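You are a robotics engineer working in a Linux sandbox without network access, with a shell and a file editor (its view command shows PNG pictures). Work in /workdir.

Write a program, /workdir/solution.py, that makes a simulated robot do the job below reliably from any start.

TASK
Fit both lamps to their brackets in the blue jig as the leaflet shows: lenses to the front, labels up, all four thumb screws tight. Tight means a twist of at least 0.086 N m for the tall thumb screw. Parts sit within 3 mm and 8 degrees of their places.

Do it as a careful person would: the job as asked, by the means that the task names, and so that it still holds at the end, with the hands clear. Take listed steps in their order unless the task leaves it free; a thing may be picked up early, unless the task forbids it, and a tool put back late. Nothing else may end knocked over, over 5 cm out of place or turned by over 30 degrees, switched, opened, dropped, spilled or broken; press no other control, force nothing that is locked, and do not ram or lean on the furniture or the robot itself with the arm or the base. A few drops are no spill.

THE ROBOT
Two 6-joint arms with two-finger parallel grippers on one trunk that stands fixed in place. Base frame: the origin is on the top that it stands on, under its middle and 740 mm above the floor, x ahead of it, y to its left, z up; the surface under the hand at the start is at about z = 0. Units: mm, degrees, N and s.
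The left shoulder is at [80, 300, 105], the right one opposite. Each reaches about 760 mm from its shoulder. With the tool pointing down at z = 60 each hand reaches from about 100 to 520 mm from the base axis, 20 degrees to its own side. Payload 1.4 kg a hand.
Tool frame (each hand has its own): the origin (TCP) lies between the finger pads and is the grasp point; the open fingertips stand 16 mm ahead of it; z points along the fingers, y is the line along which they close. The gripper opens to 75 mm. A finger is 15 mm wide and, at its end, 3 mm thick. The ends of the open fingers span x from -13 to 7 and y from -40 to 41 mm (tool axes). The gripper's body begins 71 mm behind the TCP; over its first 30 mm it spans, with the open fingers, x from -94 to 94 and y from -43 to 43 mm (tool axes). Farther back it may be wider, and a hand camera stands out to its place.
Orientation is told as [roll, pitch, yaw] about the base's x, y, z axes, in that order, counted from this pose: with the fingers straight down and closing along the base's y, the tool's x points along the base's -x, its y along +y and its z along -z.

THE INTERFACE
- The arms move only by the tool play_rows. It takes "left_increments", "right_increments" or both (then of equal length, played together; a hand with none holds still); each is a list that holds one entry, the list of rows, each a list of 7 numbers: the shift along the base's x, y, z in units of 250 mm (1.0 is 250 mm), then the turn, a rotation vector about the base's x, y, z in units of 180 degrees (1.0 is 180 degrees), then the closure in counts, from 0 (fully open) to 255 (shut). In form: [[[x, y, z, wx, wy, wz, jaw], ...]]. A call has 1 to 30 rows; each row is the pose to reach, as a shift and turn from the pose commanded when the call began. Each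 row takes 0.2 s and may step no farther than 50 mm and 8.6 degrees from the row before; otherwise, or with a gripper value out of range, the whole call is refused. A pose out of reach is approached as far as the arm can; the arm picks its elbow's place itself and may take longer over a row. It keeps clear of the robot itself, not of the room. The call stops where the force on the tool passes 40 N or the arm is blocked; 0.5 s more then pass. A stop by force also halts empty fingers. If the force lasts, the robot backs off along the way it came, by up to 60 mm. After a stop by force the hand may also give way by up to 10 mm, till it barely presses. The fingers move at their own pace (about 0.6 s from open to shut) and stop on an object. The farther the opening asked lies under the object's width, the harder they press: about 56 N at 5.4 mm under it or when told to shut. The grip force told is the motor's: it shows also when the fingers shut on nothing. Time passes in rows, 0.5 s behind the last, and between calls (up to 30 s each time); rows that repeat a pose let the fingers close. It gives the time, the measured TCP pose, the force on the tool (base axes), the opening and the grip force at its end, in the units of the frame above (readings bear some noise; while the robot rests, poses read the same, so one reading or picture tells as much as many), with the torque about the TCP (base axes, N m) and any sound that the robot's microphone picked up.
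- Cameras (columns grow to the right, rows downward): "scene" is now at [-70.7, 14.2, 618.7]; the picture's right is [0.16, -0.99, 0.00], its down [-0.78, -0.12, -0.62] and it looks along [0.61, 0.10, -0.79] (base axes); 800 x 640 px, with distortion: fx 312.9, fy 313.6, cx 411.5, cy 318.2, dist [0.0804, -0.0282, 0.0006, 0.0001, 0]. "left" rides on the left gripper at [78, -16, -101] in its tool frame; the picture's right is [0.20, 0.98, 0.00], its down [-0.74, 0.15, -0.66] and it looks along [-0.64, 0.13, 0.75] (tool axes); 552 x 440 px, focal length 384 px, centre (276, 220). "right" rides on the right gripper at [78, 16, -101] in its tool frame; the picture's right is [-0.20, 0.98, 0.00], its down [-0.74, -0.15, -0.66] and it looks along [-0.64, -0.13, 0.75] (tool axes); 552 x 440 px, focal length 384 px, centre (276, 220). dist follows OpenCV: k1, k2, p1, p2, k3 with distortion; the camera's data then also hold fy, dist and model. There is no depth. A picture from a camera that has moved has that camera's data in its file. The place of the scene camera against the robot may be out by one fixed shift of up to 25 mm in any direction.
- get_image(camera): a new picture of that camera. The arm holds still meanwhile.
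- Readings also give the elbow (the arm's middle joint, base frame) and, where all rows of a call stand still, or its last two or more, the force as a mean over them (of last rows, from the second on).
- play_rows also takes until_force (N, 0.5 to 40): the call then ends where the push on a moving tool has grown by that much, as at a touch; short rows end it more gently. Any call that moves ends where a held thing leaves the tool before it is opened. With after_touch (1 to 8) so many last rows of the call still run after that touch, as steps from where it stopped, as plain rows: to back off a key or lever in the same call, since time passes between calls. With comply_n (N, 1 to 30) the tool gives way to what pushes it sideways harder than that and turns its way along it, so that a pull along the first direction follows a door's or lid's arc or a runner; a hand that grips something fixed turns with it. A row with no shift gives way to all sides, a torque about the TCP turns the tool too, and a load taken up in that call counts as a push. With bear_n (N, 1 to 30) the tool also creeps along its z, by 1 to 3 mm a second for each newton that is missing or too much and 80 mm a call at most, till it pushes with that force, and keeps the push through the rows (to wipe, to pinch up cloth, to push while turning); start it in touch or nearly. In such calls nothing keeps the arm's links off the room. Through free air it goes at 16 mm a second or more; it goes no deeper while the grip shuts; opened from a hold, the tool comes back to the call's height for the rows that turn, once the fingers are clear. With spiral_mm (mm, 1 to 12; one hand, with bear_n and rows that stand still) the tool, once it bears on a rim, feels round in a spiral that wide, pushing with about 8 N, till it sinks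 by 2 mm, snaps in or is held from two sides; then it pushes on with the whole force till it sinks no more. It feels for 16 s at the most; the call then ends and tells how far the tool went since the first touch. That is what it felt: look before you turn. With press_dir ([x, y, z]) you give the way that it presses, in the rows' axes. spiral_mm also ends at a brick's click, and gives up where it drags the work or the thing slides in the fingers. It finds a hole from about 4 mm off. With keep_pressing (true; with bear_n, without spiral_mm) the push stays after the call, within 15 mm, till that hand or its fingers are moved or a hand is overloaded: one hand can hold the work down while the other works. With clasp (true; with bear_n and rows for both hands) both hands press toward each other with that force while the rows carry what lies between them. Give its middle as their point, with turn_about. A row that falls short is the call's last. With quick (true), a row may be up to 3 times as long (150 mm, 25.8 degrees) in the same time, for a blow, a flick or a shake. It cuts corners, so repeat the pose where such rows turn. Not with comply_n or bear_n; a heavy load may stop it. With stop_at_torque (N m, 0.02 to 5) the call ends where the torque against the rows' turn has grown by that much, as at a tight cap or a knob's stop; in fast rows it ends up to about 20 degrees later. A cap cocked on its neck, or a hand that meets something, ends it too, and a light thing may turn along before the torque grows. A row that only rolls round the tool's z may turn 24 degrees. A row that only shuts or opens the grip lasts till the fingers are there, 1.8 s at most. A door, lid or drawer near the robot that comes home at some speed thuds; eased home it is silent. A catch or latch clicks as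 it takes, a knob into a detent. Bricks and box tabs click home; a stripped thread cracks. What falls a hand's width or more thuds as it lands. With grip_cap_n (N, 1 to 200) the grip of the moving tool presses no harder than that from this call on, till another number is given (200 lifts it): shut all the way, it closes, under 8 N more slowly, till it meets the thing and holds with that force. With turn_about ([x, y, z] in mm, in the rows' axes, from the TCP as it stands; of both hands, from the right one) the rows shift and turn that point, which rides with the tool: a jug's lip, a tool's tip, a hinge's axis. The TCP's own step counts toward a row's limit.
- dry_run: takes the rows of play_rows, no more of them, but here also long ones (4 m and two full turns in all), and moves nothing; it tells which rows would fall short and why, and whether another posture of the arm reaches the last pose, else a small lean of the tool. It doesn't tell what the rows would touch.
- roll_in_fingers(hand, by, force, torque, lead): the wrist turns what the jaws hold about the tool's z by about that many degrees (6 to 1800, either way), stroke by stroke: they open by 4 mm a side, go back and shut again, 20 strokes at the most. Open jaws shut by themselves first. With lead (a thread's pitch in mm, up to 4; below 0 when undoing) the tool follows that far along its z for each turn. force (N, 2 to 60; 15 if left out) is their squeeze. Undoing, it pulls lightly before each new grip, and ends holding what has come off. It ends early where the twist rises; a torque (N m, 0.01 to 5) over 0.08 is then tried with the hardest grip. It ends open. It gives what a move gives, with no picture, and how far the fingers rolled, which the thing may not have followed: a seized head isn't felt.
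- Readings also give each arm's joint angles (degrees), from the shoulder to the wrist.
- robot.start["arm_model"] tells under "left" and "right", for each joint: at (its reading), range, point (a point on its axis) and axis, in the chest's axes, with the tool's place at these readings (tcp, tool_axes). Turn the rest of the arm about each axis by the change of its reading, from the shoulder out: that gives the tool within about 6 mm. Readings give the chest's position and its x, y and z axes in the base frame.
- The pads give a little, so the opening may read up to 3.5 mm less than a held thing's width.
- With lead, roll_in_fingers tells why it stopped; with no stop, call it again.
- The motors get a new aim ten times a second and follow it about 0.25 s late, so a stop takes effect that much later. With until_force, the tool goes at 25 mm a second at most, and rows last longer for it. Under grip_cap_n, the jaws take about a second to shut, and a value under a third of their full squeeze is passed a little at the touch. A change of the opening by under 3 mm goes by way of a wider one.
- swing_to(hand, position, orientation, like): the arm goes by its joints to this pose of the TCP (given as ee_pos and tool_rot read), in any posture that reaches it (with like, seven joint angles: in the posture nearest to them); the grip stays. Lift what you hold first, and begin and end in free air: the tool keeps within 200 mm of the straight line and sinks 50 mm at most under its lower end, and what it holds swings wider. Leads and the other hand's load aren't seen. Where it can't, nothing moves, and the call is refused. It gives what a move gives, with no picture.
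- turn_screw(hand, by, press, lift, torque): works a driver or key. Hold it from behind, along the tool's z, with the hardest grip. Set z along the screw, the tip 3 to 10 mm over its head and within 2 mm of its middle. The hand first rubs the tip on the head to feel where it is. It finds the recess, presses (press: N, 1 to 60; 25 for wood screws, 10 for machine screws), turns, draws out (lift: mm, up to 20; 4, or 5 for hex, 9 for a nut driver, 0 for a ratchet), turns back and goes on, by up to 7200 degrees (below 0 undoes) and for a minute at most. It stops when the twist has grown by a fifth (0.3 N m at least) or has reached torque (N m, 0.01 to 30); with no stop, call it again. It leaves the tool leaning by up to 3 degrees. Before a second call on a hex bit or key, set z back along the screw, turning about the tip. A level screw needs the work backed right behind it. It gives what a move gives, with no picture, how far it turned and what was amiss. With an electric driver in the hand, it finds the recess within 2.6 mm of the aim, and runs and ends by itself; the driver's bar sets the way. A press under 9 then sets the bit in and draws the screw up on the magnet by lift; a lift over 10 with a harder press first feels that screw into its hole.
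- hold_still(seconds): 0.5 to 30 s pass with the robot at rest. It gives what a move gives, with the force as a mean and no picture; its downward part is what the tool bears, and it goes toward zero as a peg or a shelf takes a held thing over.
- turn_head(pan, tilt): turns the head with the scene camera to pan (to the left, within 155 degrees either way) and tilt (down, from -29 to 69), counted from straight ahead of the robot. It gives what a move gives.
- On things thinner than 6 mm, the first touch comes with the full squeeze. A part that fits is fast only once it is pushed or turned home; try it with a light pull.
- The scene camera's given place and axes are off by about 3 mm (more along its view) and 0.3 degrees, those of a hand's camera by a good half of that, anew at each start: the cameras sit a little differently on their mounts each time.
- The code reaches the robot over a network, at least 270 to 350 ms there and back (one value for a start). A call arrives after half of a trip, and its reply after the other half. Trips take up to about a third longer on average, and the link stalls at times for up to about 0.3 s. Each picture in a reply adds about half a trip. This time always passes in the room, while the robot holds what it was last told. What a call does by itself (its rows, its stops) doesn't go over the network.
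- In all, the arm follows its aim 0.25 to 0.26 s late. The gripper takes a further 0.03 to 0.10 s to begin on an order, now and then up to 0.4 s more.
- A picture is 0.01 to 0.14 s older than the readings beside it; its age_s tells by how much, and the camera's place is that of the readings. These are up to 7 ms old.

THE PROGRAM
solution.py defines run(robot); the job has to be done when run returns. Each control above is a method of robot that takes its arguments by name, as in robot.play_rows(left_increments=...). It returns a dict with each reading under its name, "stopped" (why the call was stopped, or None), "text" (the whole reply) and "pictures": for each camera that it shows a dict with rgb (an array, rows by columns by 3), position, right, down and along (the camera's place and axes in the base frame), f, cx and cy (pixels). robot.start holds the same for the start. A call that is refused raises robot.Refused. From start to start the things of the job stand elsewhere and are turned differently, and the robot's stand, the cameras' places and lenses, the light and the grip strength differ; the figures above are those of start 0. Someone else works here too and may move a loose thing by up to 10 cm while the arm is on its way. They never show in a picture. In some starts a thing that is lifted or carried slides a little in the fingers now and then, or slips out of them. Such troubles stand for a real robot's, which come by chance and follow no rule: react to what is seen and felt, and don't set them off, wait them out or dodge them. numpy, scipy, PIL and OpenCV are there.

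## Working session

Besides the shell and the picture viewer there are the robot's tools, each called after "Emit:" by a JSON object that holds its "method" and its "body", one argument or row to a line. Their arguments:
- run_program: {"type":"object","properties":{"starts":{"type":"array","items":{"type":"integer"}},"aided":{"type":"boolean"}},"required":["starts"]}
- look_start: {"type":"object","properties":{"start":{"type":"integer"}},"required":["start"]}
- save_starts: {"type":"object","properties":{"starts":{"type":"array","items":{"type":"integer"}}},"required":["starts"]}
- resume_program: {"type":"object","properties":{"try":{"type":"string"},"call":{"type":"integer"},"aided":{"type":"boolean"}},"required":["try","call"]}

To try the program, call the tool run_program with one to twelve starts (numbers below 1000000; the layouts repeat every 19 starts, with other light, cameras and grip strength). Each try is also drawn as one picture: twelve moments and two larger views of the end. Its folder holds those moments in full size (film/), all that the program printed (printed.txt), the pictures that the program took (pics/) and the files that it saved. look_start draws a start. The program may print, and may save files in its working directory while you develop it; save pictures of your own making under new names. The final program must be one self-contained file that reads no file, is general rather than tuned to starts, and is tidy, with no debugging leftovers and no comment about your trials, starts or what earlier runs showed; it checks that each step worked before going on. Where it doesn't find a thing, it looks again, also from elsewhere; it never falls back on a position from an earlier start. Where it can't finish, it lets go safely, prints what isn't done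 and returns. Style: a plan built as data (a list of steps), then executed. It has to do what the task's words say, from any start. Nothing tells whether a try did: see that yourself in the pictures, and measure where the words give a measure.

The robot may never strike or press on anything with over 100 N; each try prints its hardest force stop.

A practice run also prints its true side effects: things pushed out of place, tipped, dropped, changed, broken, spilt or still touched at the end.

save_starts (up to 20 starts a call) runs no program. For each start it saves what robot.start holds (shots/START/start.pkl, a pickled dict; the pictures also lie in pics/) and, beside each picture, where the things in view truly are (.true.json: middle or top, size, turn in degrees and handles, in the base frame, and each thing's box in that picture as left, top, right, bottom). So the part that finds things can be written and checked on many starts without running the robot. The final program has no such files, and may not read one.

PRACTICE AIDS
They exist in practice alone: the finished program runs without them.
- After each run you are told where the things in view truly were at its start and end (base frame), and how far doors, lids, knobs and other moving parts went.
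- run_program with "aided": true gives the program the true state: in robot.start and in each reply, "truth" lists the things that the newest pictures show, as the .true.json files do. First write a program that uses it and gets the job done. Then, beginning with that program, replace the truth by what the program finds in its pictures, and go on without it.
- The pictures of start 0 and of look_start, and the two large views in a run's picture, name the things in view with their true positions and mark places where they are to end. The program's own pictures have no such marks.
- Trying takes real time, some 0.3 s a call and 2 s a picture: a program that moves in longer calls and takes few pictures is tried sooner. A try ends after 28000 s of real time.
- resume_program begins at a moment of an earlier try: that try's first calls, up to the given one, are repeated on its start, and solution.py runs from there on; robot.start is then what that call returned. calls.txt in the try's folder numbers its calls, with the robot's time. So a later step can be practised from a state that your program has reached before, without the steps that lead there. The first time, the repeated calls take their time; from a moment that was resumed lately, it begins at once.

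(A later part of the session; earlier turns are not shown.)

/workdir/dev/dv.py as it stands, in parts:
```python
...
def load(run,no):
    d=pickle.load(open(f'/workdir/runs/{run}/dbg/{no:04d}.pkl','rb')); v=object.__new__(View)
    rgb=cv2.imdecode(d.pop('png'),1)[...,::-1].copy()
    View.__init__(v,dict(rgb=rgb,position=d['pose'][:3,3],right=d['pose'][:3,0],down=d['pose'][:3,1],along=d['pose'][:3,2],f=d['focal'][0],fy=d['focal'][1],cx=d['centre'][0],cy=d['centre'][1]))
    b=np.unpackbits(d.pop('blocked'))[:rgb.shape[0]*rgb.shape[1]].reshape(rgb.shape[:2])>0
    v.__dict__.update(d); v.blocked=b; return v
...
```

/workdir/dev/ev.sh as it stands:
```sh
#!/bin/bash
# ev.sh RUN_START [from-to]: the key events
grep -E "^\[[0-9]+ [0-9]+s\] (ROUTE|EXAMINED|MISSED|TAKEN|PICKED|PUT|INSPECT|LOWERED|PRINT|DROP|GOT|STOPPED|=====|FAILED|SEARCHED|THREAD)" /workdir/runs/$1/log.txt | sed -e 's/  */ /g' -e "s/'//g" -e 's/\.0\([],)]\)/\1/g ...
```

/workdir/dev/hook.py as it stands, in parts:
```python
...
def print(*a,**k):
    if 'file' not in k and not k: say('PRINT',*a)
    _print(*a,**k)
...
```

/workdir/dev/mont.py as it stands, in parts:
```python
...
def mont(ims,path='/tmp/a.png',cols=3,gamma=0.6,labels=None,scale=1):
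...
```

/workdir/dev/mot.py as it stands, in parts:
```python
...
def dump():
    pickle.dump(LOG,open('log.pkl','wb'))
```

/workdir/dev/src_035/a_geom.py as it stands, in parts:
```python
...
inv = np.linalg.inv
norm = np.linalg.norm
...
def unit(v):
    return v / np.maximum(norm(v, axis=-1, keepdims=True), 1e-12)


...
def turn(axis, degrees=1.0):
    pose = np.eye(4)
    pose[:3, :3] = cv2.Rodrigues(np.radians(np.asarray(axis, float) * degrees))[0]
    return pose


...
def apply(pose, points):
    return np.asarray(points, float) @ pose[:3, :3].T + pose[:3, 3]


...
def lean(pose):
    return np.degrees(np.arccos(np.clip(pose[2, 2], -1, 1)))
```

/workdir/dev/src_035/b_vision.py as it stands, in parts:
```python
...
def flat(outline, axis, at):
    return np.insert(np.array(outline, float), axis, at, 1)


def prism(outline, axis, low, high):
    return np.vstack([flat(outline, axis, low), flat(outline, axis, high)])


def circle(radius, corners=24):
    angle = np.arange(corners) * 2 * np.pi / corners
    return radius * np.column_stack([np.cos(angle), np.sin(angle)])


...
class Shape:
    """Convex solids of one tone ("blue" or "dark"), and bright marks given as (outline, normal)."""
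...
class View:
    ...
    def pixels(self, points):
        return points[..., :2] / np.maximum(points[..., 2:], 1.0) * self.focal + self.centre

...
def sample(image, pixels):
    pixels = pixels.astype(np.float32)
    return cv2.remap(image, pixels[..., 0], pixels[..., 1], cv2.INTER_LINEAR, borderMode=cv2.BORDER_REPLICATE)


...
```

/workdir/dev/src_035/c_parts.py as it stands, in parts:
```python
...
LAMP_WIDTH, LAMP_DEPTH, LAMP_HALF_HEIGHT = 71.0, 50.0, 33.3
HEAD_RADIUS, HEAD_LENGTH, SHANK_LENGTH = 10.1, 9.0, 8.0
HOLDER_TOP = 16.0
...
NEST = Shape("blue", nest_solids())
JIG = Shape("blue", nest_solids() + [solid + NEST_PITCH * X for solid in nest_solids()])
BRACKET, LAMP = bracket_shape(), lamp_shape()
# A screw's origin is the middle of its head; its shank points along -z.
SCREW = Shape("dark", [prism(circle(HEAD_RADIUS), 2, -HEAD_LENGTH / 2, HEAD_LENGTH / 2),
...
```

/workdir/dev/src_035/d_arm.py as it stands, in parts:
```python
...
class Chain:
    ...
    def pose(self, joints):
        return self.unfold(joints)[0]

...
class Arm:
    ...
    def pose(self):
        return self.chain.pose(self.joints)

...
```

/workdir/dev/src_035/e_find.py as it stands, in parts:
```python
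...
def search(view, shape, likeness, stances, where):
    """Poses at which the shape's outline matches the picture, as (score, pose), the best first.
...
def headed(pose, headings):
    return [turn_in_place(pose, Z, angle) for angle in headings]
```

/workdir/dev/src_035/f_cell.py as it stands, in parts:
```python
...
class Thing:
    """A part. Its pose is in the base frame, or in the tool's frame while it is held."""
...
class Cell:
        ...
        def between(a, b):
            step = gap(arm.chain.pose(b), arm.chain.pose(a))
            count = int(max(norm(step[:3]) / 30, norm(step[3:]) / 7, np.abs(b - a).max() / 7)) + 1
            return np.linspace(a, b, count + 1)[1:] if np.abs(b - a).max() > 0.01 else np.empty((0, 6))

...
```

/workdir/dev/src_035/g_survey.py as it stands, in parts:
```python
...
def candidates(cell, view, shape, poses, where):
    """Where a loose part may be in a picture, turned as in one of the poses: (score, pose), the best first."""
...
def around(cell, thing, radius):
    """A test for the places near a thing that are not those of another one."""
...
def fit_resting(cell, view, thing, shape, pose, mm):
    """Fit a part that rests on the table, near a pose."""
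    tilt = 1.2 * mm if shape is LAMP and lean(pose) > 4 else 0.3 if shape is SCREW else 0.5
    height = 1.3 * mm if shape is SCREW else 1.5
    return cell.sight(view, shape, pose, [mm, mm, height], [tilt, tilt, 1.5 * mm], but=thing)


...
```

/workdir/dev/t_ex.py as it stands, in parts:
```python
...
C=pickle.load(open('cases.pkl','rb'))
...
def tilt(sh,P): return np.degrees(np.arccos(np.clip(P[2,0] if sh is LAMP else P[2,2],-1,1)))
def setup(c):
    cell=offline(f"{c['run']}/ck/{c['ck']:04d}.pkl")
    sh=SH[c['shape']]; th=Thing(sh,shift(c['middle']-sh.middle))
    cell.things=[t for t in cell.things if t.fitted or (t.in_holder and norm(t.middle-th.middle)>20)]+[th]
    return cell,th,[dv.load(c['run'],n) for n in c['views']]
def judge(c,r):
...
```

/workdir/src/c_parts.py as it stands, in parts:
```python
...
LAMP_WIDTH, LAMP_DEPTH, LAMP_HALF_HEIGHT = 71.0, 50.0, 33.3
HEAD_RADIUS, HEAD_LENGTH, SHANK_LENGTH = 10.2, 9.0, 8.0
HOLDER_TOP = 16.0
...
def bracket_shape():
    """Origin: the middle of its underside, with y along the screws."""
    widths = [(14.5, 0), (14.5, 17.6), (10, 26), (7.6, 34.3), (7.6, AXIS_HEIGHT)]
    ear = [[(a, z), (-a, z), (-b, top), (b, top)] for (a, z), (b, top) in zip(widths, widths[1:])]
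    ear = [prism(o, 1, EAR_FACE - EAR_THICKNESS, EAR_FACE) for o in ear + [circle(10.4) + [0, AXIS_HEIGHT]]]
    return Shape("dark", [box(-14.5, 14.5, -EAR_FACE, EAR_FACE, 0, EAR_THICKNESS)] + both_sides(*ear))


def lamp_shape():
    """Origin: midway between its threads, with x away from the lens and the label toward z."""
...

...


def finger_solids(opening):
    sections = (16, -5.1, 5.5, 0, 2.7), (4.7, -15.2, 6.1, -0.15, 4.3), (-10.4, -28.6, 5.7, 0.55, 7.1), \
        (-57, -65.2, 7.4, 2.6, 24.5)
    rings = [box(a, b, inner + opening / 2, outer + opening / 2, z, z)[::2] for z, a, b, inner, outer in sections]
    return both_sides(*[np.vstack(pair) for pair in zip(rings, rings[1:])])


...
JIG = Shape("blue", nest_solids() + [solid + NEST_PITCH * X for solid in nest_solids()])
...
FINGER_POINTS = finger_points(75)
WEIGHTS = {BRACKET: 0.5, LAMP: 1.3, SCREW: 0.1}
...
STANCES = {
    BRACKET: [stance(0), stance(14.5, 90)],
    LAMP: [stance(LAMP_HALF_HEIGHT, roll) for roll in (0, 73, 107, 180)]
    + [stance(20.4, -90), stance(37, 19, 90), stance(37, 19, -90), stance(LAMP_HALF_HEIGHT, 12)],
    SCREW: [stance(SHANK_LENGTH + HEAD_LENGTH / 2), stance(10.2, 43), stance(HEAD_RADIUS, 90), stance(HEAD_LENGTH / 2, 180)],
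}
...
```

```bash
cd /workdir; grep -n "creased" src/*.py | head -3; python - <<'E'
from dev.ed import *
between('src/c_parts.py',"# A screw's origin is the middle","FINGER_POINTS =","")
sub('src/c_parts.py','''def finger_solids(opening):''','''def screw_shape():
    """Origin: the middle of its head, with the shank along -z."""
    top = HEAD_LENGTH / 2
    rings = (-top, 0.8), (0.8 - top, 0), (top - 1.3, 0), (top, 1.3)
    head = np.vstack([flat(circle(HEAD_RADIUS - bevel), 2, z) for z, bevel in rings])
    return Shape("dark", [head, prism(circle(2.05, 8), 2, 0.7 - top - SHANK_LENGTH, -top)])


def finger_solids(opening):''')
sub('src/c_parts.py','BRACKET, LAMP = bracket_shape(), lamp_shape()','BRACKET, LAMP, SCREW = bracket_shape(), lamp_shape(), screw_shape()')
sub('src/c_parts.py','= 10.1, 9.0, 8.0','= 10.2, 9.0, 8.0')
E
cd dev; cat > t_lamp.py <<'E'
# dump lamp hypotheses
from t_ex import *
def hyps(cell,views,thing):
    where, seen = around(cell, thing, 110), []
    for (shape, stances), (number, view) in product(STANCES.items(), enumerate(views)):
        if shape is not LAMP: continue
        for resting in stances:
            poses = headed(resting, range(0, 360, 20))
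            seen += [(score, number, Thing(shape, pose)) for score, pose in candidates(cell, view, shape, poses, where)]
    if not seen: return []
    place = max(seen, key=lambda entry: entry[0] - 0.002 * norm(entry[2].middle - thing.middle))[2].middle
    guesses = {}
    for score, number, guess in sorted(seen, key=lambda entry: entry[0]):
        if norm((guess.middle - place)[:2]) < 45:
            guesses.setdefault((guess.shape, guess.pose[:3, :3].round(3).tobytes()), {})[number] = score, guess
    out=[]
    for pair in sorted(guesses.values(), key=lambda pair: -sum(score for score, _ in pair.values()))[:30]:
        rec=[]; pose=g=pair[min(pair)][1].pose
        for k,view in enumerate(views):
            fit=fit_resting(cell,view,thing,LAMP,pose,6); pose=fit.place
            rec.append((pair.get(k,(0,))[0],fit.merit,fit.share,fit.support,fit.place))
        out.append((g,rec))
    return out
R={}
for i,c in [(i,c) for i,c in enumerate(C) if c['truth'] and c['truth'][0][0]=='lamp'][int(sys.argv[1])::2]:
    cell,th,views=setup(c); t0=time.time(); R[i]=hyps(cell,views,th)
pickle.dump(R,open(f'/tmp/lamp{sys.argv[1]}.pkl','wb'))
E
time (OMP_NUM_THREADS=1 python t_lamp.py 0 & OMP_NUM_THREADS=1 python t_lamp.py 1; wait)
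cat > s_lamp.py <<'E'
from t_ex import *
R={**pickle.load(open('/tmp/lamp0.pkl','rb')),**pickle.load(open('/tmp/lamp1.pkl','rb'))}
if __name__=='__main__':
  for i in sorted(R):
    c=C[i]; H=R[i]; m=[sum(r[1] for r in h[1]) for h in H]; k=int(np.argmax(m)); k12=int(np.argmax(m[:12]))
    f=lambda k:f"#{k} {judge(c,(LAMP,H[k][1][-1][4]))} tilt {tilt(LAMP,H[k][1][-1][4]):.0f} "+' '.join(f'{r[0]:.2f}/{r[1]:.0f}/{r[2]:.2f}' for r in H[k][1])
    print(i,[t[2:] for t in c['truth']][0],f(k),'' if k==k12 else ' | '+f(k12))
E
python s_lamp.py
```

```text
2 (-115.0, 90) #3 ok  tilt 90 0.64/48/0.89 0.78/39/0.90 
3 (-151.0, 180) #26 ok  tilt 176 0.48/44/0.85 0.51/25/0.81  | #3 ok  tilt 176 0.61/43/0.85 0.60/24/0.81
4 (-144.0, 180) #2 ok  tilt 178 0.52/57/0.90 0.67/6/0.80 
5 (-150.0, 163) #5 ok  tilt 162 0.59/34/0.83 0.59/49/0.88 
12 (-121.0, 163) #3 ROLL tilt 162 0.36/15/0.69 0.30/18/0.76 
15 (48.0, 90) #5 ok  tilt 91 0.70/64/0.90 0.74/24/0.94 
16 (0.0, 180) #7 ROLL tilt 178 0.52/9/0.71 0.45/20/0.76 
17 (30.0, 180) #4 ok  tilt 178 0.47/27/0.79 0.50/25/0.77 
18 (-28.0, 163) #11 ROLL tilt 164 0.46/28/0.78 0.38/13/0.70 
19 (-122.0, 109) #22 ok  tilt 109 0.47/43/0.81 0.53/24/0.71  | #4 ok  tilt 109 0.67/43/0.81 0.66/24/0.71
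20 (121.0, 180) #5 ROLL tilt 179 0.52/-5/0.64 0.65/45/0.85 
21 (-179.0, 109) #0 ok  tilt 111 0.68/40/0.93 0.59/4/0.69 
22 (-28.0, 163) #19 ROLL tilt 163 0.45/21/0.75 0.34/-0/0.72  | #5 ROLL tilt 160 0.49/15/0.74 0.39/2/0.68
23 (-121.0, 109) #25 ok  tilt 109 0.47/41/0.81 0.53/23/0.71  | #3 ok  tilt 109 0.67/41/0.81 0.67/23/0.71
24 (118.0, 180) #14 ROLL tilt 180 0.49/0/0.65 0.62/37/0.84  | #4 ROLL tilt 180 0.54/-0/0.65 0.67/38/0.84
25 (-138.0, 180) #19 ok  tilt 177 0.53/40/0.87 0.41/14/0.80  | #5 ok  tilt 177 0.59/40/0.87 0.52/12/0.80
26 (-119.0, 163) #21 ROLL tilt 164 0.33/24/0.73 0.50/9/0.71  | #3 ok  tilt 162 0.55/13/0.70 0.61/5/0.75
27 (-89.0, 180) #2 ok  tilt 177 0.58/20/0.81 0.61/36/0.84 
28 (0.0, 163) #19 ROLL tilt 161 0.51/20/0.78 0.40/34/0.84  | #7 ROLL tilt 161 0.60/20/0.78 0.39/33/0.84
32 (-49.0, 90) #17 ok  tilt 89 0.60/13/0.85 0.56/58/0.88  | #2 ok  tilt 89 0.75/13/0.84 0.66/58/0.88
33 (-97.0, 90) #10 ok  tilt 89 0.54/28/0.83 0.64/45/0.91 
43 (-62.0, 90) #4 ok  tilt 89 0.78/41/0.87 0.65/65/0.94 
44 (-44.0, 90) #20 ok  tilt 96 0.68/1/0.78 0.67/27/0.85  | #2 ok  tilt 96 0.75/-19/0.56 0.74/28/0.85
45 (-179.0, 90) #14 ok  tilt 88 0.60/23/0.83 0.54/34/0.84  | #0 ok  tilt 88 0.70/22/0.83 0.67/33/0.84
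46 (0.0, 163) #17 ROLL tilt 164 0.51/27/0.80 0.49/37/0.83  | #7 ROLL tilt 164 0.55/29/0.80 0.51/35/0.83
47 (60.0, 180) #0 ok  tilt 174 0.67/8/0.78 0.63/13/0.69 
48 (122.0, 180) #14 ok  tilt 177 0.40/36/0.89 0.53/4/0.75  | #10 ok  tilt 177 0.45/36/0.89 0.59/4/0.75
49 (-59.0, 163) #1 ROLL tilt 163 0.38/20/0.70 0.63/25/0.73 
50 (-150.0, 90) #11 ROLL tilt 95 0.69/3/0.74 0.61/20/0.81 
51 (154.0, 180) #3 ROLL tilt 176 0.55/15/0.68 0.65/20/0.80 
52 (29.0, 90) #19 ok  tilt 96 0.68/-18/0.59 0.64/29/0.91  | #0 ok  tilt 96 0.75/-19/0.58 0.67/29/0.91
53 (-27.0, 180) #7 ROLL tilt 177 0.51/12/0.67 0.47/18/0.80 
54 (94.0, 90) #19 ok  tilt 90 0.59/10/0.74 0.58/-0/0.64  | #5 ok  tilt 90 0.68/8/0.73 0.67/2/0.63
55 (-29.0, 163) #18 ROLL tilt 162 0.46/28/0.75 0.41/7/0.78  | #7 ROLL tilt 162 0.55/26/0.75 0.40/8/0.78
59 (-39.0, 109) #0 ok  tilt 109 0.64/13/0.74 0.83/30/0.91 
60 (-61.0, 90) #4 ok  tilt 89 0.70/30/0.88 0.64/33/0.81 
61 (121.0, 163) #19 ok  tilt 162 0.52/57/0.89 0.59/68/0.93  | #1 ok  tilt 162 0.68/57/0.89 0.80/68/0.93
69 (-98.0, 90) #3 ok  tilt 89 0.67/24/0.83 0.68/23/0.82 
70 (-101.0, 90) #5 ok  tilt 89 0.61/30/0.89 0.60/38/0.90 
80 (-92.0, 90) #2 ok  tilt 89 0.63/23/0.79 0.71/32/0.89 
81 (-115.0, 90) #7 ok  tilt 90 0.46/5/0.72 0.61/49/0.93 
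86 (-95.0, 90) #5 ok  tilt 89 0.66/10/0.73 0.62/35/0.87 
87 (-55.0, 90) #3 ok  tilt 89 0.71/35/0.88 0.64/18/0.78 
92 (110.0, 90) #3 ok  tilt 90 0.60/22/0.70 0.61/21/0.73 
93 (-94.0, 90) #1 ROLL tilt 91 0.60/36/0.85 0.68/16/0.76 
94 (123.0, 163) #2 ok  tilt 161 0.67/36/0.81 0.66/24/0.77 
95 (-122.0, 90) #3 ok  tilt 89 0.65/29/0.78 0.76/-0/0.68 
96 (-62.0, 180) #13 ok  tilt 175 0.52/13/0.81 0.47/14/0.75  | #11 ok  tilt 175 0.51/12/0.81 0.49/14/0.75
97 (-31.0, 163) #10 ROLL tilt 165 0.52/41/0.83 0.32/-10/0.54 
100 (-104.0, 90) #7 ok  tilt 89 0.57/19/0.79 0.65/37/0.90 
107 (156.0, 163) #5 ok  tilt 162 0.58/31/0.81 0.64/58/0.90 
108 (-104.0, 90) #5 ok  tilt 90 0.57/19/0.78 0.69/37/0.91 
117 (-100.0, 90) #0 ok  tilt 90 0.80/61/0.91 0.83/42/0.89 
118 (177.0, 109) #0 ok  tilt 111 0.66/-22/0.61 0.68/13/0.76 
119 (-150.0, 163) #0 ok  tilt 162 0.58/28/0.89 0.67/46/0.88 
120 (-153.0, 161) #25 ok  tilt 164 0.43/2/0.79 0.44/-1/0.60  | #3 ok  tilt 164 0.61/1/0.79 0.53/-0/0.59
121 (149.0, 163) #11 ok  tilt 161 0.61/20/0.85 0.55/34/0.80 
128 (-77.0, 90) #16 ok  tilt 89 0.56/23/0.81 0.55/32/0.79  | #3 ok  tilt 89 0.67/22/0.81 0.69/31/0.78
129 (147.0, 161) #1 ok  tilt 159 0.47/-2/0.64 0.50/52/0.91 
130 (-31.0, 163) #19 ROLL tilt 163 0.52/29/0.77 0.38/24/0.77  | #11 ROLL tilt 162 0.51/31/0.79 0.42/9/0.81
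real	3m23.878s
user	6m25.071s
sys	0m0.417s
```

```bash
cd /workdir/dev; cat > t_face.py <<'E'
from s_lamp import *
def true_roll(c,P):
    t=[t for t in c['truth'] if t[0]=='lamp'][0]
    def err(r):
        Q=P@turn(X,r)
        if abs(Q[2,1])>.7: return 999
        return abs((np.degrees(np.arctan2(-Q[1,1],-Q[0,1]))-t[2]+180)%360-180)
    r=min((0,90,180,270),key=err); return r if err(r)<20 and not 100<t[3]<120 else None
def best(i): return max(R[i][:12],key=lambda h:sum(r[1] for r in h[1]))[1]
if __name__=='__main__':
  ims=[];lab=[]
  for i in sorted(R):
    c=C[i]; rec=best(i); r=true_roll(c,rec[-1][4])
    if r is None: continue
    for n,x in zip(c['views'],rec):
        v=dv.load(c['run'],n); P=inv(v.pose)@x[4]@turn(X,r); cosv=unit(inv(P)[:3,3]-33*Z)[2]
        if cosv>.15:
            g=np.stack(np.meshgrid(np.linspace(-24,24,97),np.linspace(-30,30,121),[33.3]),-1)[:,:,0]
            im=sample(v.rgb,v.pixels(apply(P,g))).copy()
            cv2.rectangle(im,(int(2*(24-5.05)),int(2*(30-13.1))),(int(2*(24+4.35)),int(2*(30+13.1))),(255,0,0),1)
            ims.append(im); lab.append(f'{i} {cosv:.1f}')
  mont(ims,cols=14,labels=lab)
E
OMP_NUM_THREADS=1 python t_face.py
```

```text
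(no output)
```

View /tmp/a.png

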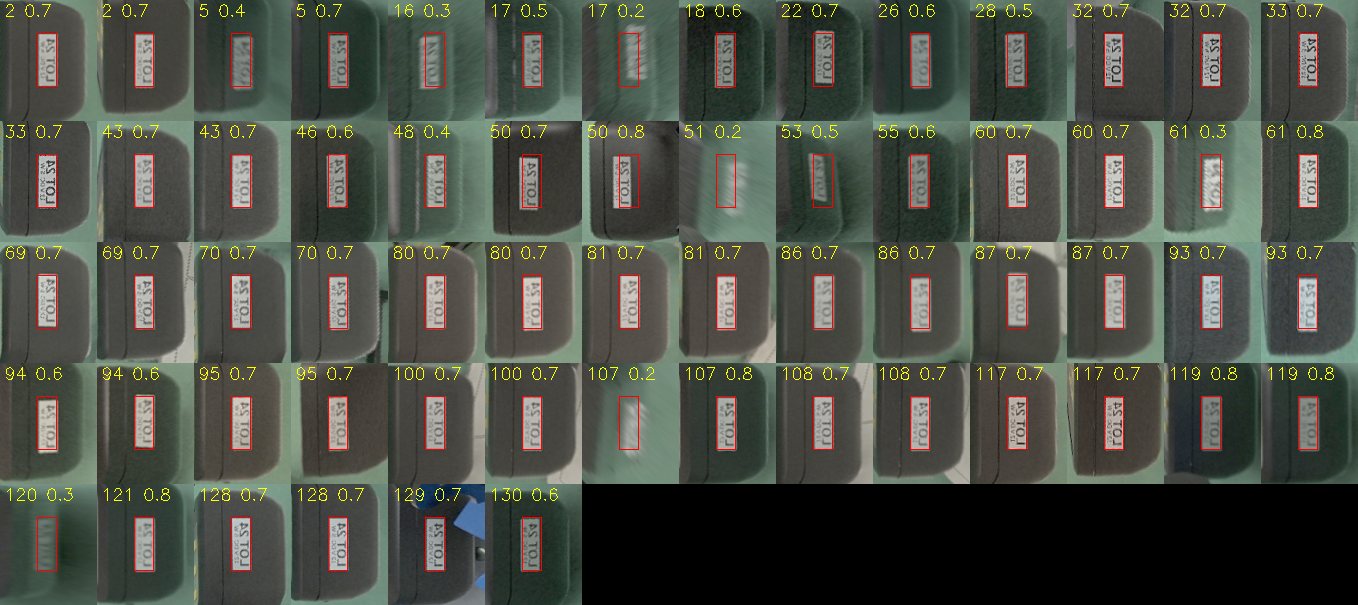

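```bash
cd /workdir/dev; cat > t_feat.py <<'E'
from t_face import *
def feats(v,P):
    "of the +z face"
    P=inv(v.pose)@P; cosv=unit(inv(P)[:3,3]-33*Z)[2]
    def at(o,z=33.3): return v.pixels(apply(P,flat(o,2,z)))[None]
    inner=np.array(list(product((-3,0,2.5),range(-10,11,4)))); outer=np.array(list(product((-10,9),range(-10,11,4)))+list(product((-3,0,3),(-18,18))))
    lab=np.mean(sample(v.brightness,at(inner)))-np.median(sample(v.brightness,at(outer)))
    col=sample(v.smooth,at(np.array(list(product(np.arange(-7,7.1),repeat=2))),34.5))[0]
    yel=(col[:,0]-col[:,2])/(col.sum(1)+30)
    return cosv,lab,np.percentile(yel,95)-np.median(yel)
F={0:[],90:[],180:[]}
for i in sorted(R):
    c=C[i]; rec=best(i); r=true_roll(c,rec[-1][4])
    if r is None: continue
    for n,x in zip(c['views'],rec):
        v=dv.load(c['run'],n)
        for k in (0,90,180,270):
            f=feats(v,x[4]@turn(X,r+k))
            if f[0]>.2: F[90 if k==270 else k].append((i,*f))
for k,f in F.items():
    f=np.array(f); print('face',k,len(f))
    for lo,hi in((.2,.3),(.3,.45),(.45,1)):
        g=f[(f[:,1]>=lo)&(f[:,1]<hi)]
        if len(g): print('  ',lo,len(g),'label',np.percentile(g[:,2],[0,10,50,90,100]),'yellow',np.percentile(g[:,3],[0,10,50,90,100])*10, g[g[:,2].argmin(),0],g[g[:,2].argmax(),0],g[g[:,3].argmin(),0],g[g[:,3].argmax(),0])
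E
OMP_NUM_THREADS=1 python t_feat.py
```

```text
face 0 60
   0.2 3 label [0.32 0.32 0.34 0.67 0.75] yellow [0.06 0.06 0.07 0.1  0.1 ] 17.0 61.0 17.0 120.0
   0.3 3 label [0.39 0.43 0.59 0.68 0.7 ] yellow [0.05 0.05 0.06 0.22 0.26] 16.0 5.0 5.0 16.0
   0.45 54 label [0.39 0.81 0.96 1.08 1.22] yellow [0.03 0.06 0.19 0.24 0.32] 53.0 93.0 121.0 95.0
face 90 66
   0.2 17 label [-0.18 -0.16 -0.02  0.12  0.14] yellow [0.83 1.07 1.42 1.89 2.13] 80.0 130.0 54.0 22.0
   0.3 30 label [-0.13 -0.07  0.06  0.17  0.18] yellow [1.01 1.3  1.67 1.99 2.13] 16.0 33.0 12.0 130.0
   0.45 19 label [-0.01  0.01  0.09  0.16  0.17] yellow [1.29 1.43 1.94 2.08 2.16] 18.0 32.0 48.0 97.0
face 180 25
   0.2 5 label [-0.01 -0.    0.04  0.06  0.07] yellow [0.06 0.07 0.08 0.13 0.13] 96.0 97.0 96.0 20.0
   0.3 4 label [-0.11 -0.08 -0.    0.03  0.04] yellow [0.07 0.08 0.09 0.1  0.1 ] 27.0 47.0 96.0 27.0
   0.45 16 label [-0.08 -0.01  0.01  0.07  0.08] yellow [0.05 0.09 0.1  0.16 0.2 ] 25.0 51.0 4.0 45.0
```

```bash
cd /workdir/dev; cat > /tmp/x.py <<'E'
import sys; sys.path.insert(0,'/workdir/dev')
from t_face import *
for i in sorted(R):
    c=C[i]; t=c['truth'][0]
    if t[3]<150: continue
    rec=best(i); r=true_roll(c,rec[-1][4])
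    if r is None: continue
    P=rec[-1][4]@turn(X,r); print((i,t[3],round(lean(P)),round(np.degrees(np.arcsin(P[2,1]))),round(P[2,3])),end=' ')
E
OMP_NUM_THREADS=1 python /tmp/x.py; echo; ./ev.sh 035_start121 210 | sed -n '/^\[204/,$p' | grep -v -E "^\[[0-9]+ [0-9]+s\] (=====)" | head -48; grep -h "ROUTE LAMP" ../runs/035_start*/log.txt | grep -v put | grep -o "tilt[0-9]* lean[0-9]*" | sort | uniq -c | tr '\n' ';'
```

```text
(3, 180, 93, 2, 30) (4, 180, 91, 2, 29) (5, 163, 72, 0, 36) (12, 163, 73, 8, 30) (16, 180, 89, 2, 32) (17, 180, 88, -1, 30) (18, 163, 74, 0, 31) (20, 180, 89, 0, 35) (22, 163, 73, -10, 31) (24, 180, 90, 0, 35) (25, 180, 92, 2, 30) (26, 163, 72, 2, 42) (27, 180, 92, 3, 31) (28, 163, 71, 2, 32) (46, 163, 74, 2, 33) (47, 180, 96, -3, 33) (48, 180, 88, -2, 33) (49, 163, 73, 2, 35) (51, 180, 87, 2, 31) (53, 180, 93, -2, 31) (55, 163, 73, -7, 32) (61, 163, 72, 0, 33) (94, 163, 71, -2, 32) (96, 180, 85, 0, 30) (97, 163, 75, 0, 31) (107, 163, 72, -1, 33) (119, 163, 72, 0, 36) (120, 161, 106, 1, 38) (121, 163, 71, 0, 30) (129, 161, 73, 10, 36) (130, 163, 74, -7, 32) 
[204 512s] EXAMINED LAMP [353.89 228.97 33.3 ] -> (LAMP, array([355., 230., 33.]), tilt 89 lean 1, False) [(lamp, [358, 233, 33], -62, 90)]
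[209 533s] EXAMINED LAMP [529.92 411.68 33.3 ] -> (LAMP, array([535., 410., 34.]), tilt 96 lean 174, False) [(lamp, [532, 413, 33], -44, 90)]
[209 533s] ROUTE LAMP 5 n3 0.8s take l* (352,229) tilt1 lean26 c4
[222 575s] TAKEN LAMP left True [-1.62 -0.34 0.6 -0.18 0.17 -0.8 ] 71.2
[234 614s] LOWERED True 0 [ 0.14 -0.74 3.81 -0.33 -1.08 -0.23] [(bracket, [435, 20, 90], -90, 0), (lamp, [441, 20, 109], -90, 91)]
[240 625s] INSPECT LAMP 1 True True [(bracket, [435, 20, 90], -90, 0), (lamp, [441, 19, 108], -90, 90)]
[240 625s] ROUTE LAMP 113 n1034 12.1s take l (537,412) tilt174 lean21 c4 put l (150,60) tilt180 lean15 c27 take r (150,60) tilt180 lean45 c8 put r (435,-260) tilt107 lean28 c28 take r (435,-260) tilt107 lean17 
[254 669s] TAKEN LAMP left False [-1.84 -0.34 -1.89 0.44 7.1 0.75] 72.0
[264 696s] PUT LAMP left [150 60 33.3] lean 180 [151.05 58.8 39.44] [(lamp, [153, 65, 33], -179, 90)]
[270 715s] EXAMINED LAMP [151.04 61.5 39.43] -> (LAMP, array([151., 58., 38.]), tilt 88 lean 178, False) [(lamp, [153, 65, 33], -179, 90)]
[270 715s] ROUTE LAMP 81 n330 9.1s take r (152,56) tilt178 lean32 c3 put r (435,-260) tilt115 lean35 c33 take r (435,-260) tilt107 lean17 c6 put r (165,140) tilt73 lean17 c29 take l* (165,140) tilt73 lean43 c9
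[284 765s] TAKEN LAMP right False [-0.43 0.6 2.14 -1 0.44 -0.41] 72.0
[296 798s] PUT LAMP right [ 435 -260 33.3] lean 115 [ 434.06 -260.1 31.34] [(lamp, [439, -276, 27], 0, 163)]
[301 808s] EXAMINED LAMP [ 434.07 -261.24 28.89] -> (LAMP, array([ 435., -283., 30.]), tilt 164 lean 92, False) [(lamp, [439, -276, 27], 0, 163)]
[301 808s] ROUTE LAMP 45 n175 1.5s take r (435,-284) tilt92 lean16 c6 put r (165,140) tilt73 lean17 c29 take l* (165,140) tilt73 lean43 c9
[314 850s] TAKEN LAMP right False [ 0.73 0.96 -4.34 0.59 2.12 -0.04] 66.4
[325 882s] PUT LAMP right [165 140 33.3] lean 73 [164.15 139.2 40.88] [(lamp, [175, 152, 27], 60, 180)]
[330 891s] EXAMINED LAMP [164.54 139.88 38.29] -> (LAMP, array([172., 151., 30.]), tilt 174 lean 84, False) [(lamp, [175, 152, 27], 60, 180)]
[330 891s] ROUTE LAMP 44 n152 6.3s take l (172,151) tilt84 lean10 c4 put l (165,140) tilt73 lean2 c29 take l* (165,140) tilt73 lean43 c8
[345 944s] TAKEN LAMP left False [-3.59 -0.74 -1.09 3.07 -2.99 0.51] 72.0
[355 968s] PUT LAMP left [165 140 33.3] lean 73 [165.36 140.01 34.41] [(lamp, [176, 146, 27], 122, 180)]
[362 987s] EXAMINED LAMP [166.06 140.4 31.83] -> (LAMP, array([171., 147., 31.]), tilt 177 lean 88, False) [(lamp, [176, 146, 27], 122, 180)]
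[362 987s] ROUTE LAMP 46 n142 1.5s take l (171,147) tilt88 lean13 c6 put l (165,140) tilt73 lean2 c29 take l* (165,140) tilt73 lean43 c8
[378 1044s] TAKEN LAMP left False [ 0.34 -0.27 2.27 -1.97 3 -0.64] 71.9
[390 1076s] PUT LAMP left [165 140 33.3] lean 73 [166.09 139.24 35.52] [(lamp, [170, 142, 27], -59, 163)]
[397 1096s] EXAMINED LAMP [166.79 139.62 32.93] -> (LAMP, array([164., 140., 33.]), tilt 163 lean 107, False) [(lamp, [170, 142, 27], -59, 163)]
[397 1096s] ROUTE LAMP 45 n138 1.4s take l (163,140) tilt107 lean3 c7 put l (195,180) tilt73 lean32 c28 take l* (195,180) tilt73 lean43 c8
[401 1122s] MISSED LAMP True [164.11 140.31 32.72] [(lamp, [170, 142, 27], -59, 163)]
[408 1141s] EXAMINED LAMP [164.11 140.31 32.72] -> (LAMP, array([164., 140., 33.]), tilt 163 lean 73, False) [(lamp, [170, 142, 27], -59, 163)]
[408 1141s] ROUTE LAMP 13 n6 0.2s take l* (163,140) tilt73 lean38 c11
[423 1191s] TAKEN LAMP left True [-1.61 -0.6 -1.04 0.62 4.79 -0.13] 71.2
[433 1229s] LOWERED False 0 [-1.32 0.63 40.56 -0.14 -0.11 -0.16] [(lamp, [303, 20, 146], -91, 92), (bracket, [299, 20, 90], -90, 0)]
[443 1262s] LOWERED False -1.5 [-1.28 1.29 41.67 -0.23 -0.22 0.01] [(lamp, [303, 21, 147], -91, 92), (bracket, [299, 20, 90], -90, 0)]
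[454 1297s] LOWERED False 1.5 [ 1.92 0.21 39.5 0.1 -0.17 0.04] [(lamp, [306, 19, 145], -91, 92), (bracket, [299, 20, 90], -90, 0)]
[454 1297s] PRINT Could not put a lamp into the front bracket: the part does not go into its nest.
[458 1311s] INSPECT LAMP 1 True True [(bracket, [435, 20, 90], -90, 0), (lamp, [441, 19, 108], -90, 90)]
[462 1319s] INSPECT LAMP 0 False False [(bracket, [299, 20, 90], -90, 0)]
[464 1323s] INSPECT BRACKET 0 True True [(bracket, [299, 20, 90], -90, 0)]
[476 1357s] PUT LAMP left [150 60 33.3] lean 0 [149.82 59.57 37.75] [(lamp, [155, 59, 33], -150, 90)]
[482 1375s] EXAMINED LAMP [151.17 57.24 37.75] -> (LAMP, array([151., 58., 37.]), tilt 95 lean 175, False) [(lamp, [155, 59, 33], -150, 90)]
[482 1375s] ROUTE LAMP 81 n159 1.9s take l (150,61) tilt175 lean25 c4 put l (195,180) tilt115 lean35 c31 take l (195,180) tilt107 lean17 c6 put l (345,240) tilt73 lean17 c28 take l* (345,240) tilt73 lean43 c9
[498 1435s] TAKEN LAMP left False [-2.37 -0.51 1.12 1.19 -0.5 0.79] 71.9
[507 1461s] PUT LAMP left [195 180 33.3] lean 115 [194.37 179.58 36.85] [(lamp, [189, 167, 27], 154, 180)]
[512 1472s] EXAMINED LAMP [193.79 178.6 34.4 ] -> (LAMP, array([190., 167., 29.]), tilt 176 lean 93, False) [(lamp, [189, 167, 27], 154, 180)]
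[512 1472s] ROUTE LAMP 31 n2 0.5s take l* (190,168) tilt93 lean48 c29
[525 1516s] TAKEN LAMP left True [-2.04 0.06 -0.03 -1.27 1.38 -1.34] 67.8
[535 1555s] LOWERED False 0 [-0.35 0.4 41.24 -0.1 -0.24 0.02] [(lamp, [303, 19, 147], 88, 91), (bracket, [299, 20, 90], -90, 0)]
[544 1585s] LOWERED False -1.5 [-2.5 0.6 42.36 -0.5 -0.24 -0.11] [(lamp, [302, 21, 147], 89, 92), (bracket, [299, 20, 90], -90, 0)]
     10 tilt0 lean15;      1 tilt0 lean20;      1 tilt0 lean25;      2 tilt1 lean16;      2 tilt1 lean20;      4 tilt1 lean21;      5 tilt1 lean26;      1 tilt1 lean31;      1 tilt66 lean36;      1 tilt71 lean41;      4 tilt72 lean42;      1 tilt73 lean38;      1 tilt73 lean43;      1 tilt93 lean48;
```

```bash
cd /workdir; sed -n '/^\[423 .*TAKEN/,/^\[454 .*LOWERED/p' runs/035_start121/log.txt | grep -E "ease|TAKEN|LOWERED|sight" | cut -c1-170 | sed 's/  */ /g' | head -30; for s in 114 122 126 128 129 132; do dev/ev.sh 035_start$s 150 | grep -E "ROUTE LAMP.*take .\* \([0-9,-]*\) tilt(6|7|9)[0-9] lean[0-9]* c[0-9]*$|TAKEN LAMP .* True|LOWERED|PRINT" | grep -A2 "ROUTE" | grep -v "^--" | sed 's/ROUTE LAMP.*take/ROUTE take/' | cut -c1-120| tail -4; done
```

```text
[423 1191s] TAKEN LAMP left True [-1.61 -0.6 -1.04 0.62 4.79 -0.13] 71.2
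[425 1198s] sight LAMP share 0.77 n 224 at [292.25 13.52 156.16] moved [-0.34 0.02 -0.26 -0.13 -4.81 -0.02]
[425 1198s] sight LAMP share 0.65 n 196 at [292.76 13.5 156.27] moved [ 2.53 -0.05 0.35 -0.27 -6.35 -0.2 ]
[425 1198s] sight LAMP share 0.78 n 224 at [292.26 13.52 156.19] moved [-2.61 0.08 -1.02 0.02 2.09 0.07]
[425 1198s] sight LAMP share 0.77 n 223 at [292.34 13.52 156.12] moved [-2.74 0.04 2.83 -0.13 -4.76 -0.02]
[425 1198s] sight LAMP share 0.77 n 223 at [292.31 13.52 156.12] moved [ -0.4 -0.02 3.33 -0.28 -11.71 -0.1 ]
[425 1198s] sight LAMP share 0.77 n 223 at [292.38 13.51 156.12] moved [-4.98 0.09 2.05 0. 2.15 0.06]
[425 1198s] sight LAMP share 0.77 n 224 at [292.43 13.51 156.07] moved [-5.75 0.05 6.7 -0.14 -4.72 -0.02]
[425 1198s] sight LAMP share 0.54 n 163 at [291.76 13.63 150.01] moved [-4.06 0.11 1.14 0.29 1.9 -0.12]
[425 1198s] sight LAMP share 0.77 n 224 at [292.46 13.51 156.08] moved [-8. 0.1 5.92 0. 2.21 0.07]
[428 1206s] sight LAMP share 0.76 n 213 at [298.06 16.96 146.01] moved [ 0.01 0.03 0.16 0.04 -0.33 0.04]
[428 1206s] sight LAMP share 0.76 n 214 at [298.03 16.97 146.02] moved [ 2.39 0.02 0.47 0.03 -7.28 0.01]
[428 1206s] sight LAMP share 0.76 n 214 at [298.04 16.96 146.05] moved [-2.37 0.03 -0.41 0.07 6.58 0.08]
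[428 1206s] sight LAMP share 0.76 n 214 at [298.14 16.96 145.96] moved [-2.2 0.02 3.4 0.03 -0.29 0.04]
[428 1206s] sight LAMP share 0.55 n 163 at [297.54 16.92 142.52] moved [-0.39 -0.03 0.27 -0.26 0.01 -0.05]
[428 1206s] sight LAMP share 0.77 n 214 at [298.13 16.97 145.98] moved [-4.56 0.04 2.81 0.07 6.65 0.08]
[428 1206s] sight LAMP share 0.51 n 170 at [298.62 16.89 144.32] moved [-4.57 -0.07 5.87 -0.04 -6.89 -0.02]
[428 1206s] sight LAMP share 0.53 n 149 at [295.85 16.97 141.58] moved [-4.93 -0. 3.43 0.04 3.38 -0.25]
[428 1206s] sight LAMP share 0.42 n 141 at [302.85 16.66 139.66] moved [-2.7 -0.29 0.6 -0.18 -2.99 0.21]
[428 1206s] sight NEST share 0.74 n 13 at [299.83 17.74 63.32] moved [ 2.48 -0.01 1.64 0.11 -0.18 -0.25]
[431 1223s] ease left [-0.04 0.39 3.85 -0.05 -0.41 -0.11] [-0. -0. -4.]
[432 1229s] ease left [-1.27 0.56 0.54 -0.14 -0.11 -0.16] 
[433 1229s] LOWERED False 0 [-1.32 0.63 40.56 -0.14 -0.11 -0.16] [('lamp', [303.0, 20.0, 146.0], -91.0, 92), ('bracket', [299.0, 20.0, 90.0], -90.0, 0)]
[435 1232s] sight LAMP share 0.79 n 230 at [296.63 17.4 163.39] moved [-0.1 0.02 -0.1 0.06 0.21 0.04]
[437 1236s] sight LAMP share 0.78 n 218 at [297.12 16.84 147.87] moved [ 0.08 0.01 0.1 0.01 -0.21 0.04]
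[437 1236s] sight LAMP share 0.77 n 218 at [297.1 16.84 147.87] moved [ 2.46 -0. 0.39 -0.01 -7.15 0.03]
[437 1236s] sight LAMP share 0.77 n 218 at [297.12 16.83 147.88] moved [-2.27 0.01 -0.48 0.03 6.72 0.04]
[437 1236s] sight LAMP share 0.77 n 218 at [297.19 16.83 147.82] moved [-2.13 0. 3.33 -0. -0.17 0.02]
[437 1236s] sight LAMP share 0.54 n 160 at [296.59 16.82 144.36] moved [-0.32 -0.03 0.17 -0.24 0.18 -0.03]
[437 1236s] sight LAMP share 0.77 n 218 at [297.2 16.83 147.83] moved [-4.47 0.01 2.75 0.03 6.78 0.04]
[295 788s] ROUTE take r* (150,40) tilt73 lean43 c13
[328 893s] ROUTE take r* (152,39) tilt72 lean42 c14
[341 932s] TAKEN LAMP right True [ 1.57 0.25 1.35 0.08 -0.3 0.18] 71.2
[351 966s] LOWERED True 0 [ 0.22 -0.12 2.71 0.54 -0.37 0.14] [(bracket, [299, 20, 90], 90, 0), (lamp, [306, 20, 108], -8
[264 678s] ROUTE take l* (345,240) tilt73 lean43 c11
[294 754s] ROUTE take l* (347,238) tilt72 lean42 c10
[307 793s] TAKEN LAMP left True [ 1.48 -0.52 0.3 1.08 -0.13 0.16] 71.2
[317 826s] LOWERED True 0 [ 0.86 -0.36 3.08 -0.45 -0.74 -0.16] [(lamp, [306, 20, 109], -91, 92), (bracket, [299, 20, 90]
[361 1050s] ROUTE take l* (330,-140) tilt73 lean43 c11
[390 1133s] ROUTE take l* (328,-147) tilt66 lean36 c8
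[406 1184s] TAKEN LAMP left True [ 0.41 -0.31 1.69 0.17 -0.18 0.3 ] 71.1
[416 1220s] LOWERED True 0 [ 0.18 -0.13 2.74 -0.38 -0.59 0.31] [(bracket, [299, 120, 90], -90, 0), (lamp, [306, 120, 109
[529 1524s] ROUTE take l* (331,341) tilt72 lean42 c10
[542 1553s] TAKEN LAMP left True [-3.69 -2.41 1.21 7.52 -0.75 -7.31] 69.9
[551 1585s] LOWERED True 0 [ 0.09 0 3.07 -0.72 -0.47 -0.11] [(bracket, [299, 70, 90], -90, 0), (lamp, [306, 70, 109], -8
[378 1041s] ROUTE take r* (315,-260) tilt73 lean43 c10
[407 1123s] ROUTE take r* (317,-258) tilt71 lean41 c9
[420 1165s] TAKEN LAMP right True [ 1.09 0.46 -0.46 -0.67 -0 -0.25] 71.0
[433 1210s] LOWERED True 0 [ 0.79 -0.1 4.82 0.38 -0.89 -0.06] [(bracket, [299, 70, 90], 90, 0), (lamp, [306, 70, 110], -
[264 687s] ROUTE take l* (150,120) tilt73 lean43 c8
[271 715s] ROUTE take l* (195,130) tilt73 lean43 c9
[283 755s] TAKEN LAMP left True [ 0.53 -0.86 -0.66 0.68 -0.15 -1.29] 71.4
[292 786s] LOWERED True 0 [ 0.23 0.04 3.07 -0.75 -0.36 0.34] [(lamp, [256, -30, 109], -91, 92), (bracket, [249, -30, 90]
```

```bash
cd /workdir; python - <<'E'
import glob,re
for d in sorted(glob.glob('runs/03[235]_start*')):
    last=None; nest=None; out=[]; sh=None
    for l in open(d+'/log.txt'):
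        if 'sight NEST' in l: nest=re.search(r'n (\d+)',l)[1]
        m=re.search(r'sight (LAMP|BRACKET)',l)
        if m: sh=m[1][0]
        m=re.search(r'ease \w+ \[([^\]]*)\] \[-0\. -0\. -4\.\]',l)
        if m: last=float(m[1].split()[2])-1.5
        if 'LOWERED' in l: out.append(f"{sh}{last:.1f}{'' if 'True' in l[:30] else 'F'}{'' if int(nest)>60 else '(n'+nest+')'}")
    print(d[5:8],d[14:],' '.join(out),end=' | ')
E
```

```text
032 52 B-0.6 B-0.5 L1.6(n22) L1.1(n22) | 032 53 B0.3 B-0.3 L1.7(n21) | 032 54 B-0.3 B0.1 L1.0(n2) L1.1(n16) | 032 55 B-0.2 B-0.1 L1.5(n30) L2.1(n26) | 032 57 B-0.9 B6.1F B6.0F B3.8F B4.8F B4.1F B3.8F B4.8F B4.8F B3.9F | 032 58 B-0.8 B-0.4 L1.5(n9) L1.1(n26) | 032 59 B-1.7 B-0.1 L-0.6(n17) L2.0(n11) | 032 60 B-0.7 B-0.1 L1.4(n8) L1.8(n22) | 032 61 B-0.4 B11.2F B11.1F B-1.2 L1.4(n15) L1.6(n31) | 032 63 B-0.5 B-0.1 L1.3(n14) L1.8(n26) | 032 66 B-1.3 B-1.0 L0.2(n16) L1.3(n25) | 032 69 B0.0 B0.1 L1.9(n21) L1.2(n31) | 033 70 B-1.4 B0.2 L2.2F(n33) L1.8(n33) L2.1(n28) | 033 71 B-0.4 B0.2 | 033 72 B-0.1 B9.9F B9.5F B-1.3 L1.9(n18) L1.7(n20) | 033 73 B-0.6 B0.0 L1.1(n7) L1.3(n22) | 033 74 B-0.5 B0.3 L1.9(n31) L2.0(n29) | 033 76 B-1.4 B-0.6 L0.1(n3) L1.2(n23) | 033 77 B10.7F B-0.5 B-0.5 L0.7(n12) L1.1(n24) | 033 78 B-1.6 B-0.4 L-0.1(n33) L1.6(n5) | 033 79 B-1.2 B-0.4 L1.3(n15) L2.0(n26) | 033 80 B-0.5 B-0.3 L1.0(n10) L1.1(n26) | 033 81 B-0.8 B-0.3 L1.2(n12) L1.2(n28) | 033 85 B-0.8 B-0.6 L1.3(n10) L0.8(n18) | 035 114 B-0.8 B-0.6 L0.6(n15) L1.6(n0) | 035 116 B-0.1 B-0.2 L1.6(n4) | 035 120 B-0.1 B-0.6 L1.4(n9) L1.4(n25) | 035 121 B-0.1 B0.4 L1.9(n18) L2.4F(n13) L2.2F(n23) L2.1F(n25) L2.4F(n36) L2.2F(n37) L14.2F(n38) | 035 122 B-0.6 B-0.1 L0.5(n13) L1.7(n1) | 035 123 B-0.4 B-0.3 L1.5(n26) L0.8(n21) | 035 124 B0.3 B0.1 L1.3(n7) L1.5(n22) | 035 125 B-0.7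 B6.8F B10.8F B5.9F B-0.4 L1.9(n14) L2.0(n23) | 035 126 B-0.1 B1.6(n52) L1.7(n24) L2.0(n6) | 035 128 B1.2 B4.6F(n48) B0.4(n47) L1.4(n20) L2.0(n15) | 035 129 B-0.6 B-0.1 L1.8(n20) L1.9(n8) | 035 132 B-0.4 B-0.2 L1.6(n21) L2.1(n9) | 
```

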